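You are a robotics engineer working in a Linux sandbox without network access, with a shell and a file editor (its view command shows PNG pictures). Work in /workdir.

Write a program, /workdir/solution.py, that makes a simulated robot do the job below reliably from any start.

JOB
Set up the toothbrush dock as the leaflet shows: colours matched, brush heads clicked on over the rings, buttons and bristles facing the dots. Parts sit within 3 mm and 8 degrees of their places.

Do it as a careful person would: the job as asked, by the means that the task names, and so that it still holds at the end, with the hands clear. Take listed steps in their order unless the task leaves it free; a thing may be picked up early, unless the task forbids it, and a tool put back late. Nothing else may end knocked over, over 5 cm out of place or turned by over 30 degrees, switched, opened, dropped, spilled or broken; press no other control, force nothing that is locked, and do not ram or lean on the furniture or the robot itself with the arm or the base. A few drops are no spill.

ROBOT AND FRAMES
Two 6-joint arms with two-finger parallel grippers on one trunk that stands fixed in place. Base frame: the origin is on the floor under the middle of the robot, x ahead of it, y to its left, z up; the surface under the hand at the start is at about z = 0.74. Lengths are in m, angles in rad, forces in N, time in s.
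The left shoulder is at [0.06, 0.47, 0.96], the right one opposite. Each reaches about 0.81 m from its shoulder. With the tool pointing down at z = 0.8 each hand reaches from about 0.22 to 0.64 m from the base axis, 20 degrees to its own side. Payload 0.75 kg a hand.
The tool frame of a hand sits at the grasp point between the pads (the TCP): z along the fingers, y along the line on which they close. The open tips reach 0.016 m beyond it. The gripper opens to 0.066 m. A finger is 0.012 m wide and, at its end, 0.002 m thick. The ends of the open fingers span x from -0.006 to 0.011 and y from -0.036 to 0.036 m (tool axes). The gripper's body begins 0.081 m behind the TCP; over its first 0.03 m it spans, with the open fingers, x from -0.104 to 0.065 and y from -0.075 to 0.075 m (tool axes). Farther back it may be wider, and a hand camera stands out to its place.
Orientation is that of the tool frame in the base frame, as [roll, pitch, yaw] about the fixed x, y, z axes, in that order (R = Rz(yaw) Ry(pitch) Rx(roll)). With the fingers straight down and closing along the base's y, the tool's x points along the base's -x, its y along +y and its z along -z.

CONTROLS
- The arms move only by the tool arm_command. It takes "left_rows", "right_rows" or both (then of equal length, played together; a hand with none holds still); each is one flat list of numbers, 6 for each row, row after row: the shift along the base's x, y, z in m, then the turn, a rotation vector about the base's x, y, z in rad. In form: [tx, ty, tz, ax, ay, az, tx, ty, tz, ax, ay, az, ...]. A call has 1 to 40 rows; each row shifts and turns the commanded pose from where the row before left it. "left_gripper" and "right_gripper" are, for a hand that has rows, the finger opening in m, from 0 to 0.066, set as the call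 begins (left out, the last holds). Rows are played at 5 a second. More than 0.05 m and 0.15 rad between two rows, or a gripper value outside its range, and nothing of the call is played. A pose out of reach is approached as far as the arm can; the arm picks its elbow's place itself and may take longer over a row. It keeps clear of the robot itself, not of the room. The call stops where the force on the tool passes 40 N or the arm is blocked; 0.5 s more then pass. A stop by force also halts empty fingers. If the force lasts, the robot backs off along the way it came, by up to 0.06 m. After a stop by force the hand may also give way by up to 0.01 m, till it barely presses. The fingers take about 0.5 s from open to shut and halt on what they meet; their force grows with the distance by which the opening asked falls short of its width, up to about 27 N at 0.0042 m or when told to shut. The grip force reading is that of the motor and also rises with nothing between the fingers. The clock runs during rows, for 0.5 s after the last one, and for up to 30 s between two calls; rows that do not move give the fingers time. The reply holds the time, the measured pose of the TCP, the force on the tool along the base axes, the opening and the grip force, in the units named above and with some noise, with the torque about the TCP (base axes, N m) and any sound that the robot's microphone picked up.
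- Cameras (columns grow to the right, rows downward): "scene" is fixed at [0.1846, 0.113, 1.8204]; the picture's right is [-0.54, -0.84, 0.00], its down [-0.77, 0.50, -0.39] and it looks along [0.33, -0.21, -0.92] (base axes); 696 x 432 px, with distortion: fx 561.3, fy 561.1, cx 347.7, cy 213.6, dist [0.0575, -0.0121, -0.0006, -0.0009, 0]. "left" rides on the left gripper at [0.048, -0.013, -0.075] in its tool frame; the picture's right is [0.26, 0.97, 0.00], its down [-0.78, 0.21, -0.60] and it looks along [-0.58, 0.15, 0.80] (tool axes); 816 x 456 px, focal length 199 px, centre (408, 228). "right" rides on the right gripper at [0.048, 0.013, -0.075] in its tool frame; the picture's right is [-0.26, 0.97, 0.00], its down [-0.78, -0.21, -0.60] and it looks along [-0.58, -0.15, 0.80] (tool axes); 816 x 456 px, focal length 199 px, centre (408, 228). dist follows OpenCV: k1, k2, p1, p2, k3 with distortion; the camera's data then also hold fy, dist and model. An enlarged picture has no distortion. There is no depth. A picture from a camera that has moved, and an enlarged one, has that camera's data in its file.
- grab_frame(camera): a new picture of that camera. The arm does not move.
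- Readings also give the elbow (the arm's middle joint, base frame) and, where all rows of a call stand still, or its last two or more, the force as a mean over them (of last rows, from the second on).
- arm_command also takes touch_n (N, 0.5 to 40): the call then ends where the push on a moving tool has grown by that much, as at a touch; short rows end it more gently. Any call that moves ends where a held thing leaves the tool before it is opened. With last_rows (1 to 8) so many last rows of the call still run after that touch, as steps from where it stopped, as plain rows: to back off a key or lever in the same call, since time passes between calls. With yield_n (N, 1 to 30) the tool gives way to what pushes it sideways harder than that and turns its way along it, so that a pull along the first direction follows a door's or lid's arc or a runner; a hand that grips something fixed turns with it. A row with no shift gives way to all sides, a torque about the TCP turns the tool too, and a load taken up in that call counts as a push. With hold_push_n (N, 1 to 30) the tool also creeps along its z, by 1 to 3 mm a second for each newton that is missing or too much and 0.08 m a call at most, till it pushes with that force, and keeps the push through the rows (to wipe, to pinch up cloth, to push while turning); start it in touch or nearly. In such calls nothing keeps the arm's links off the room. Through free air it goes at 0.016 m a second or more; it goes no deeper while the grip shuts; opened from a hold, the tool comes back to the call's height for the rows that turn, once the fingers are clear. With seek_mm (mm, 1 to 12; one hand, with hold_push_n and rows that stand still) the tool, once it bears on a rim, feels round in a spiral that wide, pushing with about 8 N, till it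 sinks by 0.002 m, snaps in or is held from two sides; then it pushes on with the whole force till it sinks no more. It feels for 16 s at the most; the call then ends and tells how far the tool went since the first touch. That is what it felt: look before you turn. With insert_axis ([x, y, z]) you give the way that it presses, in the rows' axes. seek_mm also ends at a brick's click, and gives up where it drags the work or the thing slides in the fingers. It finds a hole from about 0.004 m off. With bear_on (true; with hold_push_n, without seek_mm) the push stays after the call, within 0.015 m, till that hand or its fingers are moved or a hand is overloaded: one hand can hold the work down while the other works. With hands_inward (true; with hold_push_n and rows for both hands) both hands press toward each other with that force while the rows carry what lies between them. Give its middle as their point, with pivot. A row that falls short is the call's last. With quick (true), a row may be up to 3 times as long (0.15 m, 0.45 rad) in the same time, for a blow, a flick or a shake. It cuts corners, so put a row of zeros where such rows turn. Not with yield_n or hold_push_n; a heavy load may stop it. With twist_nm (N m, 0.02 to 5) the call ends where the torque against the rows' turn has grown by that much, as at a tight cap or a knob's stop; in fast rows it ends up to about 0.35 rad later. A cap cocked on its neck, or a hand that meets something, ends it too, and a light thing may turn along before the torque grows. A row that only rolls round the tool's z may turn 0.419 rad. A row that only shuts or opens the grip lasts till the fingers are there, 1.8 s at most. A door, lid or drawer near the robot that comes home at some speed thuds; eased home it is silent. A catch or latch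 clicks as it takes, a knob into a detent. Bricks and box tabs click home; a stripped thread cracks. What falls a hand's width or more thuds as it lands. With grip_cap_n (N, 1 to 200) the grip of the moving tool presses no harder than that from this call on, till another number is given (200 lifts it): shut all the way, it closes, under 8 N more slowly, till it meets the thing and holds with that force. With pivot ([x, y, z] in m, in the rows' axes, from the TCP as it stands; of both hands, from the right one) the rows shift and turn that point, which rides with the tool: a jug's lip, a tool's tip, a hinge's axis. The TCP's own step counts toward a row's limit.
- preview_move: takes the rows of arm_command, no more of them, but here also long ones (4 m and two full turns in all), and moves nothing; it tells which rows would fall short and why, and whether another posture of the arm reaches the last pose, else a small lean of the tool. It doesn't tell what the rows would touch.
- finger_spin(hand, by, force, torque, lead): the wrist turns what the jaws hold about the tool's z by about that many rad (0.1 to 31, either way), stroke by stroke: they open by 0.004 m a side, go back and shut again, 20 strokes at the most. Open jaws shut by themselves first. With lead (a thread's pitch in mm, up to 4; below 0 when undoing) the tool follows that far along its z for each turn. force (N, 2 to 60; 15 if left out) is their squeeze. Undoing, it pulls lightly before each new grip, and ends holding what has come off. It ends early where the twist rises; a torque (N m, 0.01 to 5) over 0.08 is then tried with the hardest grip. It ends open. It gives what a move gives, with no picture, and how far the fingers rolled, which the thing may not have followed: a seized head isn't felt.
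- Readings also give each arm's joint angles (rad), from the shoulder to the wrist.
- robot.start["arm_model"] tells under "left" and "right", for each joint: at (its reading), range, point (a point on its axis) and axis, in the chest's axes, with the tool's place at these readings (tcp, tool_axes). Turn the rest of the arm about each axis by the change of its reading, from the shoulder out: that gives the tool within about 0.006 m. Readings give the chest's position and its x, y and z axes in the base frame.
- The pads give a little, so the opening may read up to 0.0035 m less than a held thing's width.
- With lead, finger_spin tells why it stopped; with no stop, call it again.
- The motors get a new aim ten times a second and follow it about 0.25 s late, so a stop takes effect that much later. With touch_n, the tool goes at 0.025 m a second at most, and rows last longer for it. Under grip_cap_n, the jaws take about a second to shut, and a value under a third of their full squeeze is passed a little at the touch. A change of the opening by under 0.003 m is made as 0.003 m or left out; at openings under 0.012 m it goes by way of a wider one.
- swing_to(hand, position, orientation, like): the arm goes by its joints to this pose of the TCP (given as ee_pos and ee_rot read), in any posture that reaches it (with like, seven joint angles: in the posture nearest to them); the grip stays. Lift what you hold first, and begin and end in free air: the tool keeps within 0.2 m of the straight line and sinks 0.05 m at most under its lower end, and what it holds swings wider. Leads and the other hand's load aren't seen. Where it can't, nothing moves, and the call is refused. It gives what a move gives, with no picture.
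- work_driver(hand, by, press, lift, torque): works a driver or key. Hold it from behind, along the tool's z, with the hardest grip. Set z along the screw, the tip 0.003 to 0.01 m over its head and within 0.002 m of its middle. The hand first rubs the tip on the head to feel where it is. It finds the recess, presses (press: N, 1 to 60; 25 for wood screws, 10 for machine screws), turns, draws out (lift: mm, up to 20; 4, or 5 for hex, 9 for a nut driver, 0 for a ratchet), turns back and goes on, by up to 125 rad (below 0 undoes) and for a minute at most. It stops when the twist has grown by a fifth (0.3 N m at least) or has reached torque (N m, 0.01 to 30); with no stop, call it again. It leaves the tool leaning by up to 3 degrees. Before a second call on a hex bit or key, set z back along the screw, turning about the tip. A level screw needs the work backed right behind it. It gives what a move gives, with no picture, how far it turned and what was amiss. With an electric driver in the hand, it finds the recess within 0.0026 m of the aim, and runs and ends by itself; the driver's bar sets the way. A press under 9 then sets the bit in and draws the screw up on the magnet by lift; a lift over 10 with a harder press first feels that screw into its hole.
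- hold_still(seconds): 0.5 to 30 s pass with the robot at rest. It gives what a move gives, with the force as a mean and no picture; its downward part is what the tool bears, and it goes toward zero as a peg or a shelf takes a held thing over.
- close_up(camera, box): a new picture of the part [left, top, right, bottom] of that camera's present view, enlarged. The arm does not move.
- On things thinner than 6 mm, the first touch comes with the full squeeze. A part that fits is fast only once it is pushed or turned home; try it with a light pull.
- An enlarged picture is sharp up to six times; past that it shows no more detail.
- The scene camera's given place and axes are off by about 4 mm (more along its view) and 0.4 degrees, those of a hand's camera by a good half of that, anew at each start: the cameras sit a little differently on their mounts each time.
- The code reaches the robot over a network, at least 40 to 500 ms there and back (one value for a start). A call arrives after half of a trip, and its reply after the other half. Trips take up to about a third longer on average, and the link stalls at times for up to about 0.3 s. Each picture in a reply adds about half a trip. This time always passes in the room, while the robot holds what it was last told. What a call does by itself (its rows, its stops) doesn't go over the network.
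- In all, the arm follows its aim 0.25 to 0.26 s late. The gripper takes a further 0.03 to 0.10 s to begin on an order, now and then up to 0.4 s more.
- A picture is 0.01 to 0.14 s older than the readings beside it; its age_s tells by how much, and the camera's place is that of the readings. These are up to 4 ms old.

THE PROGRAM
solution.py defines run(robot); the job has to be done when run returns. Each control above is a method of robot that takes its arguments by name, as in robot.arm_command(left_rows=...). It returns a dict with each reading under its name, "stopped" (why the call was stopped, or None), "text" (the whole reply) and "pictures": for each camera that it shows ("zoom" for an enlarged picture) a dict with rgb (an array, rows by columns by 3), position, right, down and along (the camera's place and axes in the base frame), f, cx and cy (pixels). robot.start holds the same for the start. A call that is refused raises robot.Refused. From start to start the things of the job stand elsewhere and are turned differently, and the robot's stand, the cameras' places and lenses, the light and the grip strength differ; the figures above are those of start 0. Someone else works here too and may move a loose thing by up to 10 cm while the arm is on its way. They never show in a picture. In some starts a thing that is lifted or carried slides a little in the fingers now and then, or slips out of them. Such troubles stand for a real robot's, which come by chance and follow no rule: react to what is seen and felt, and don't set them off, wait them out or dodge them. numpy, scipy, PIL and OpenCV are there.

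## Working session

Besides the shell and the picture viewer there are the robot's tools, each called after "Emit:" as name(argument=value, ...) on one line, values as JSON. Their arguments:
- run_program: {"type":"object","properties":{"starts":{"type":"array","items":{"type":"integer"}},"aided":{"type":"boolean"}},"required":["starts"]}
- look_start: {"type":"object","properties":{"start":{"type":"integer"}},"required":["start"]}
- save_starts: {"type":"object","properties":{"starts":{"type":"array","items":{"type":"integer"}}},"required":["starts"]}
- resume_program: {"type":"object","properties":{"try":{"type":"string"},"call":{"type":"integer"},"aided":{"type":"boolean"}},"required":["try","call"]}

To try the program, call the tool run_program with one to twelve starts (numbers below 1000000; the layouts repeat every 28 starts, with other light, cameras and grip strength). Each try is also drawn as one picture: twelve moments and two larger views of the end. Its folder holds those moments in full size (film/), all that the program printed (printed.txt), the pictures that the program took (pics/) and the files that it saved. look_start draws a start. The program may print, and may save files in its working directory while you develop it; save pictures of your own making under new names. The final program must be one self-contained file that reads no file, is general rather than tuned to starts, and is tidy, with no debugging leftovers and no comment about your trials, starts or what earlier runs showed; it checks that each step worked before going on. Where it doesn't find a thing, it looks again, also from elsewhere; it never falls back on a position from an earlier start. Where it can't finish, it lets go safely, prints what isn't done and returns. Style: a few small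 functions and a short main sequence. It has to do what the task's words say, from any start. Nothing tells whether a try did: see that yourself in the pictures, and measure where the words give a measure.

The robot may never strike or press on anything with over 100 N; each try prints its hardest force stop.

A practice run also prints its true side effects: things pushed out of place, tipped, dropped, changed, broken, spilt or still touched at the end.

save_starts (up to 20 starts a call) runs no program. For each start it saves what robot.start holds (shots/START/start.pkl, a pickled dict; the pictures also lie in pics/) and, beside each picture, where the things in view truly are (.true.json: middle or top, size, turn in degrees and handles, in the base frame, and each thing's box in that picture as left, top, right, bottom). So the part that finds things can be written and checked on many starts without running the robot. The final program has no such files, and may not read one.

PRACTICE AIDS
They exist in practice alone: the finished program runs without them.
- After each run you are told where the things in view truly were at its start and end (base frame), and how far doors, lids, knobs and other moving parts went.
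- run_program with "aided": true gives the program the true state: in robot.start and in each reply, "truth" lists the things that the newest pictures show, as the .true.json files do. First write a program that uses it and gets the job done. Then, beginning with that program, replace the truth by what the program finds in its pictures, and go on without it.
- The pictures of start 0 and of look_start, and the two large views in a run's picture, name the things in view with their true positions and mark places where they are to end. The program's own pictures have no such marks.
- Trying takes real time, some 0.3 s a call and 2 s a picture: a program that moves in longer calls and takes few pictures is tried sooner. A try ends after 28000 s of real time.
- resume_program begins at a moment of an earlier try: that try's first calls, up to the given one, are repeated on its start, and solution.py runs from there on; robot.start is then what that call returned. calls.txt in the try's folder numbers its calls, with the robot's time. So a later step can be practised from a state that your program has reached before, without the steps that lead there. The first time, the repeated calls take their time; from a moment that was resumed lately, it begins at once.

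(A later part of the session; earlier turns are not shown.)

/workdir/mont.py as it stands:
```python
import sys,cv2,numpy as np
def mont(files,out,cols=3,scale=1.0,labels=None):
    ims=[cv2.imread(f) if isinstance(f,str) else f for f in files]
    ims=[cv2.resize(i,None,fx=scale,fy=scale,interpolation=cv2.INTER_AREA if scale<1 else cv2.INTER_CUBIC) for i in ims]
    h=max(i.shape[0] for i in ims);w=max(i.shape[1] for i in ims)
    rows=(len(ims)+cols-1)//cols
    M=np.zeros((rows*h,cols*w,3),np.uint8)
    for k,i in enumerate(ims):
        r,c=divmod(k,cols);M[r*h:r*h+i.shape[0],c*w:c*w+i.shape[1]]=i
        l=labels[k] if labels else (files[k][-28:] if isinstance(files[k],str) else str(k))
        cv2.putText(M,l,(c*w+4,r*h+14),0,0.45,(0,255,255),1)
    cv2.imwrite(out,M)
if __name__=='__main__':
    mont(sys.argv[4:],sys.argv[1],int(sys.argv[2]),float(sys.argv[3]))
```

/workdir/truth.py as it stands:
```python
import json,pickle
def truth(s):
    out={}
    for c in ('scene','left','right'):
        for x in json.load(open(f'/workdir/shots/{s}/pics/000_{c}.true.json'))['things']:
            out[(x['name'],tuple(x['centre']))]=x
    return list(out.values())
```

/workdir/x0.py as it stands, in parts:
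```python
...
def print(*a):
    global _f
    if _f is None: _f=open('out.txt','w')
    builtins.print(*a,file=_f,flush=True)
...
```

```bash
cd /workdir && python3 mont.py v/a.png 2 0.9 runs/022_start1/t078.jpg runs/022_start21/t093.jpg runs/022_start1/t070.jpg runs/022_start7/t051.jpg runs/022_start7/t048.jpg runs/022_start7/t056.jpg
```

```text
(no output)
```

View /workdir/v/a.png

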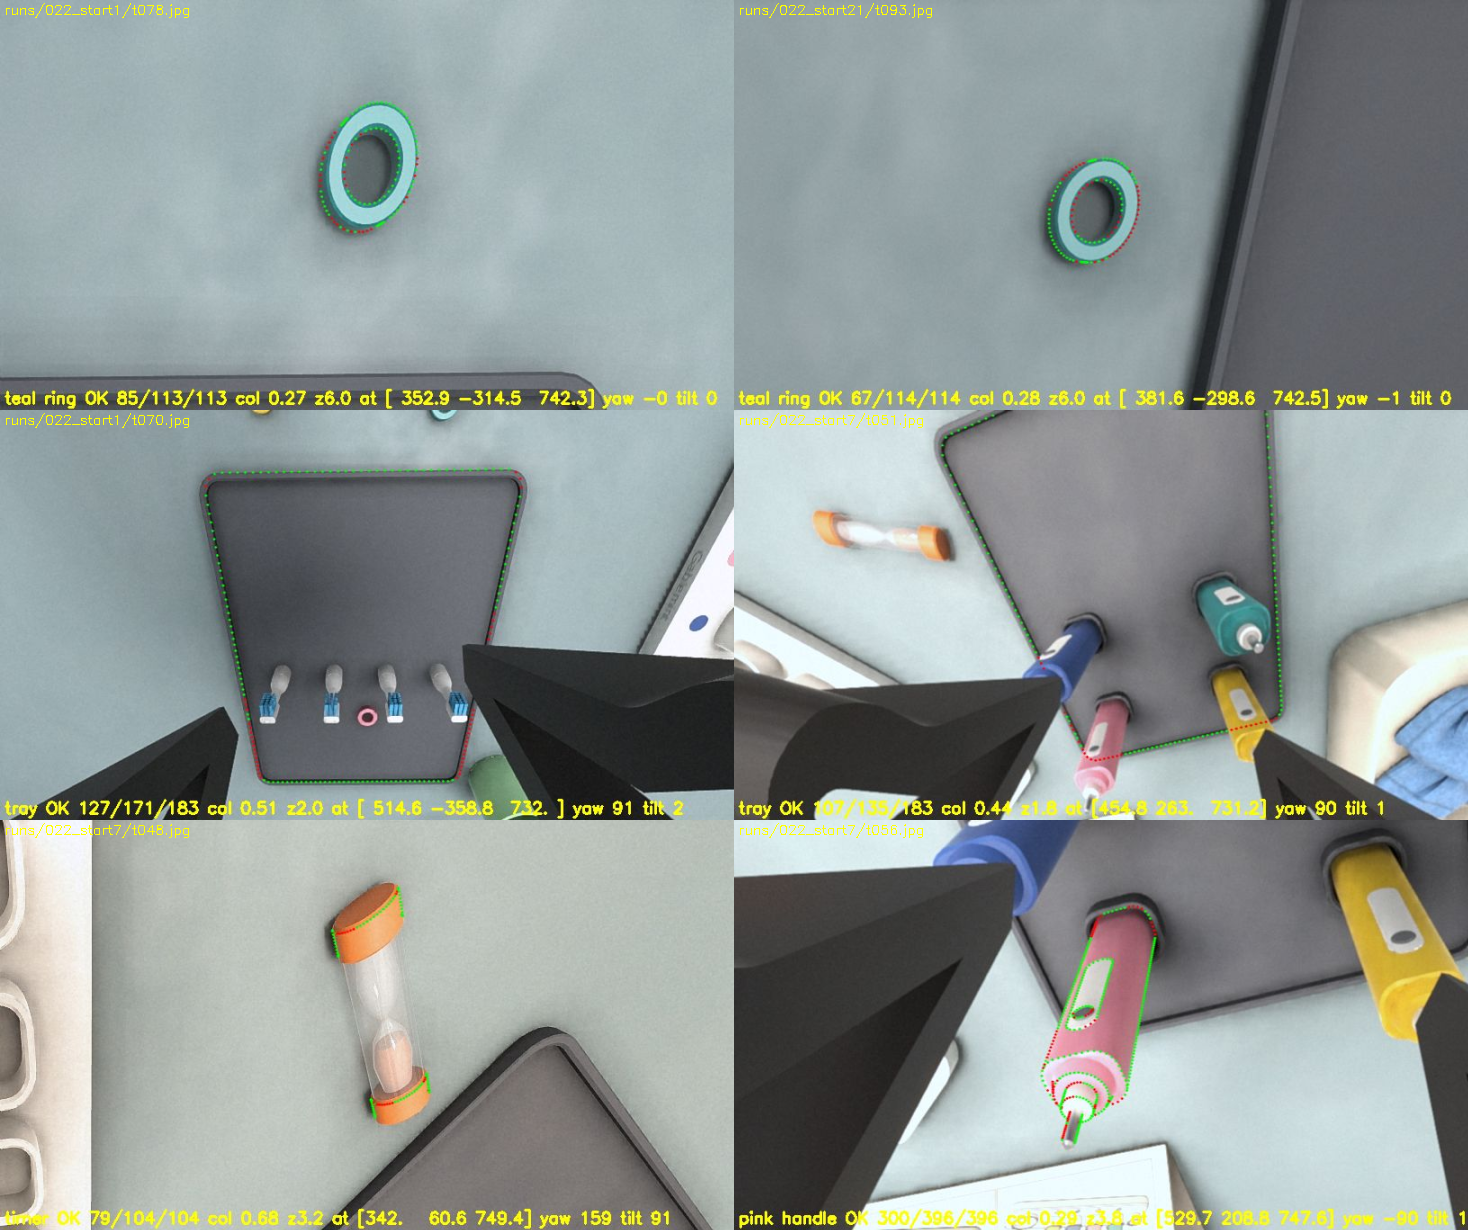

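```bash
cd /workdir && python3 - <<'E'
from truth import truth
seen=set()
for t in truth(27)+truth(1):
    if t['name'] not in seen: seen.add(t['name']); print(t['name'],t['size'],t.get('foot_top_z'))
E
python3 - <<'E'
import cv2,numpy as np,pickle
ims=[]
for f,box in (('runs/022_start1/t074',None),('runs/022_start21/t124',None),('runs/022_start7/t084',None)):
    pic=pickle.load(open('/workdir/'+f+'.pkl','rb'))[0]; im=cv2.imdecode(pic['rgb'],1)[:,:,::-1]; ims.append(cv2.resize(im[60:420,290:530],None,fx=2,fy=2,interpolation=cv2.INTER_CUBIC))
im=cv2.imread('/workdir/runs/019_start27/t089.jpg'); ims.append(cv2.resize(im[260:440,320:460],(560,720),interpolation=cv2.INTER_CUBIC))
cv2.imwrite('/workdir/v/a.png',np.hstack(ims))
E
sed -n 1,60p bundle.py
```

```text
toothbrush dock [0.296, 0.088, 0.042] [0.74, 0.782]
teal toothbrush handle [0.026, 0.022, 0.149] [0.745, 0.894]
teal marker ring [0.018, 0.017, 0.008] [0.745, 0.753]
pink toothbrush handle [0.026, 0.022, 0.149] [0.745, 0.894]
pink marker ring [0.018, 0.017, 0.008] [0.74, 0.748]
blue toothbrush handle [0.026, 0.022, 0.149] [0.745, 0.894]
blue marker ring [0.018, 0.017, 0.008] [0.74, 0.748]
yellow toothbrush handle [0.026, 0.022, 0.149] [0.745, 0.894]
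yellow marker ring [0.018, 0.017, 0.008] [0.745, 0.753]
rinse beaker [0.05, 0.05, 0.082] [0.74, 0.822]
sand timer [0.02, 0.02, 0.08] [0.745, 0.825]
brush head [0.014, 0.018, 0.08] [0.745, 0.825]
brush head tray [0.21, 0.26, 0.019] [0.74, 0.759]
import numpy as np
def bundle(G,make,par,free,obs,iters=6,spread=(.02,)*3+(.2,)*3,verbose=False,wide=10):
    """obs: list of [views,T]"""
    fit,apply,moved=G['fit'],G['apply'],G['moved']
    for it in range(iters):
        sh=make(par); shs=[make({**par,k:par[k]+1e-3}) for k in free]
        H=np.eye(len(free))*1e-1; g=np.zeros(len(free)); res=[]
        r=max(2.5,wide*0.65**it)
        for o in obs:
            o[1],share=fit(o[0],sh,o[1],spread,reach=(r,r*.7)); T=o[1]
            As,Bs,ms,ws=[],[],[],[]
            for v in o[0]:
                k,P,uv,n=v.outline(sh,T)
                if len(P)<5: continue
                m,ok=v.seek_edges(k,uv,n,r)
                A=np.array([((v.project(apply(moved(T,d),P))-uv)*n).sum(1)/1e-5 for d in np.eye(6)*1e-5]).T
                B=[]
                for s2 in shs:
                    k2,P2,uv2,_=v.outline(s2,T)
                    if len(P2)!=len(P):
                        j=np.linalg.norm(P[:,None]-P2[None],axis=2).argmin(1); uv2=uv2[j]
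                    b=((uv2-uv)*n).sum(1)/1e-3; b[np.abs(b)>50]=0; B.append(b)
                As.append(A);Bs.append(np.array(B).T);ms.append(m);ws.append(ok/(1+(m/(r/3.5))**2)**2)
            A,B,m,w=map(np.concatenate,(As,Bs,ms,ws))
            AA=(A.T*w)@A+np.diag(1/np.array(spread)**2); AB=(A.T*w)@B
            H+=(B.T*w)@B-AB.T@np.linalg.solve(AA,AB); g+=(B.T*w)@m-AB.T@np.linalg.solve(AA,(A.T*w)@m)
            res.append(np.median(np.abs(m[w>0])))
        d=np.linalg.solve(H,g)
        for k,x in zip(free,d): par[k]+=x
        if verbose: print(it,len(res),'med res %.3f'%np.mean(res),'step %.3f'%np.abs(d).max())
    sd=np.sqrt(np.diag(np.linalg.inv(H)))*.4
    print('res %.2f'%np.mean(res),' '.join(f'{k}={par[k]:.2f}({s:.2f})' for k,s in zip(free,sd)))
    return par
```

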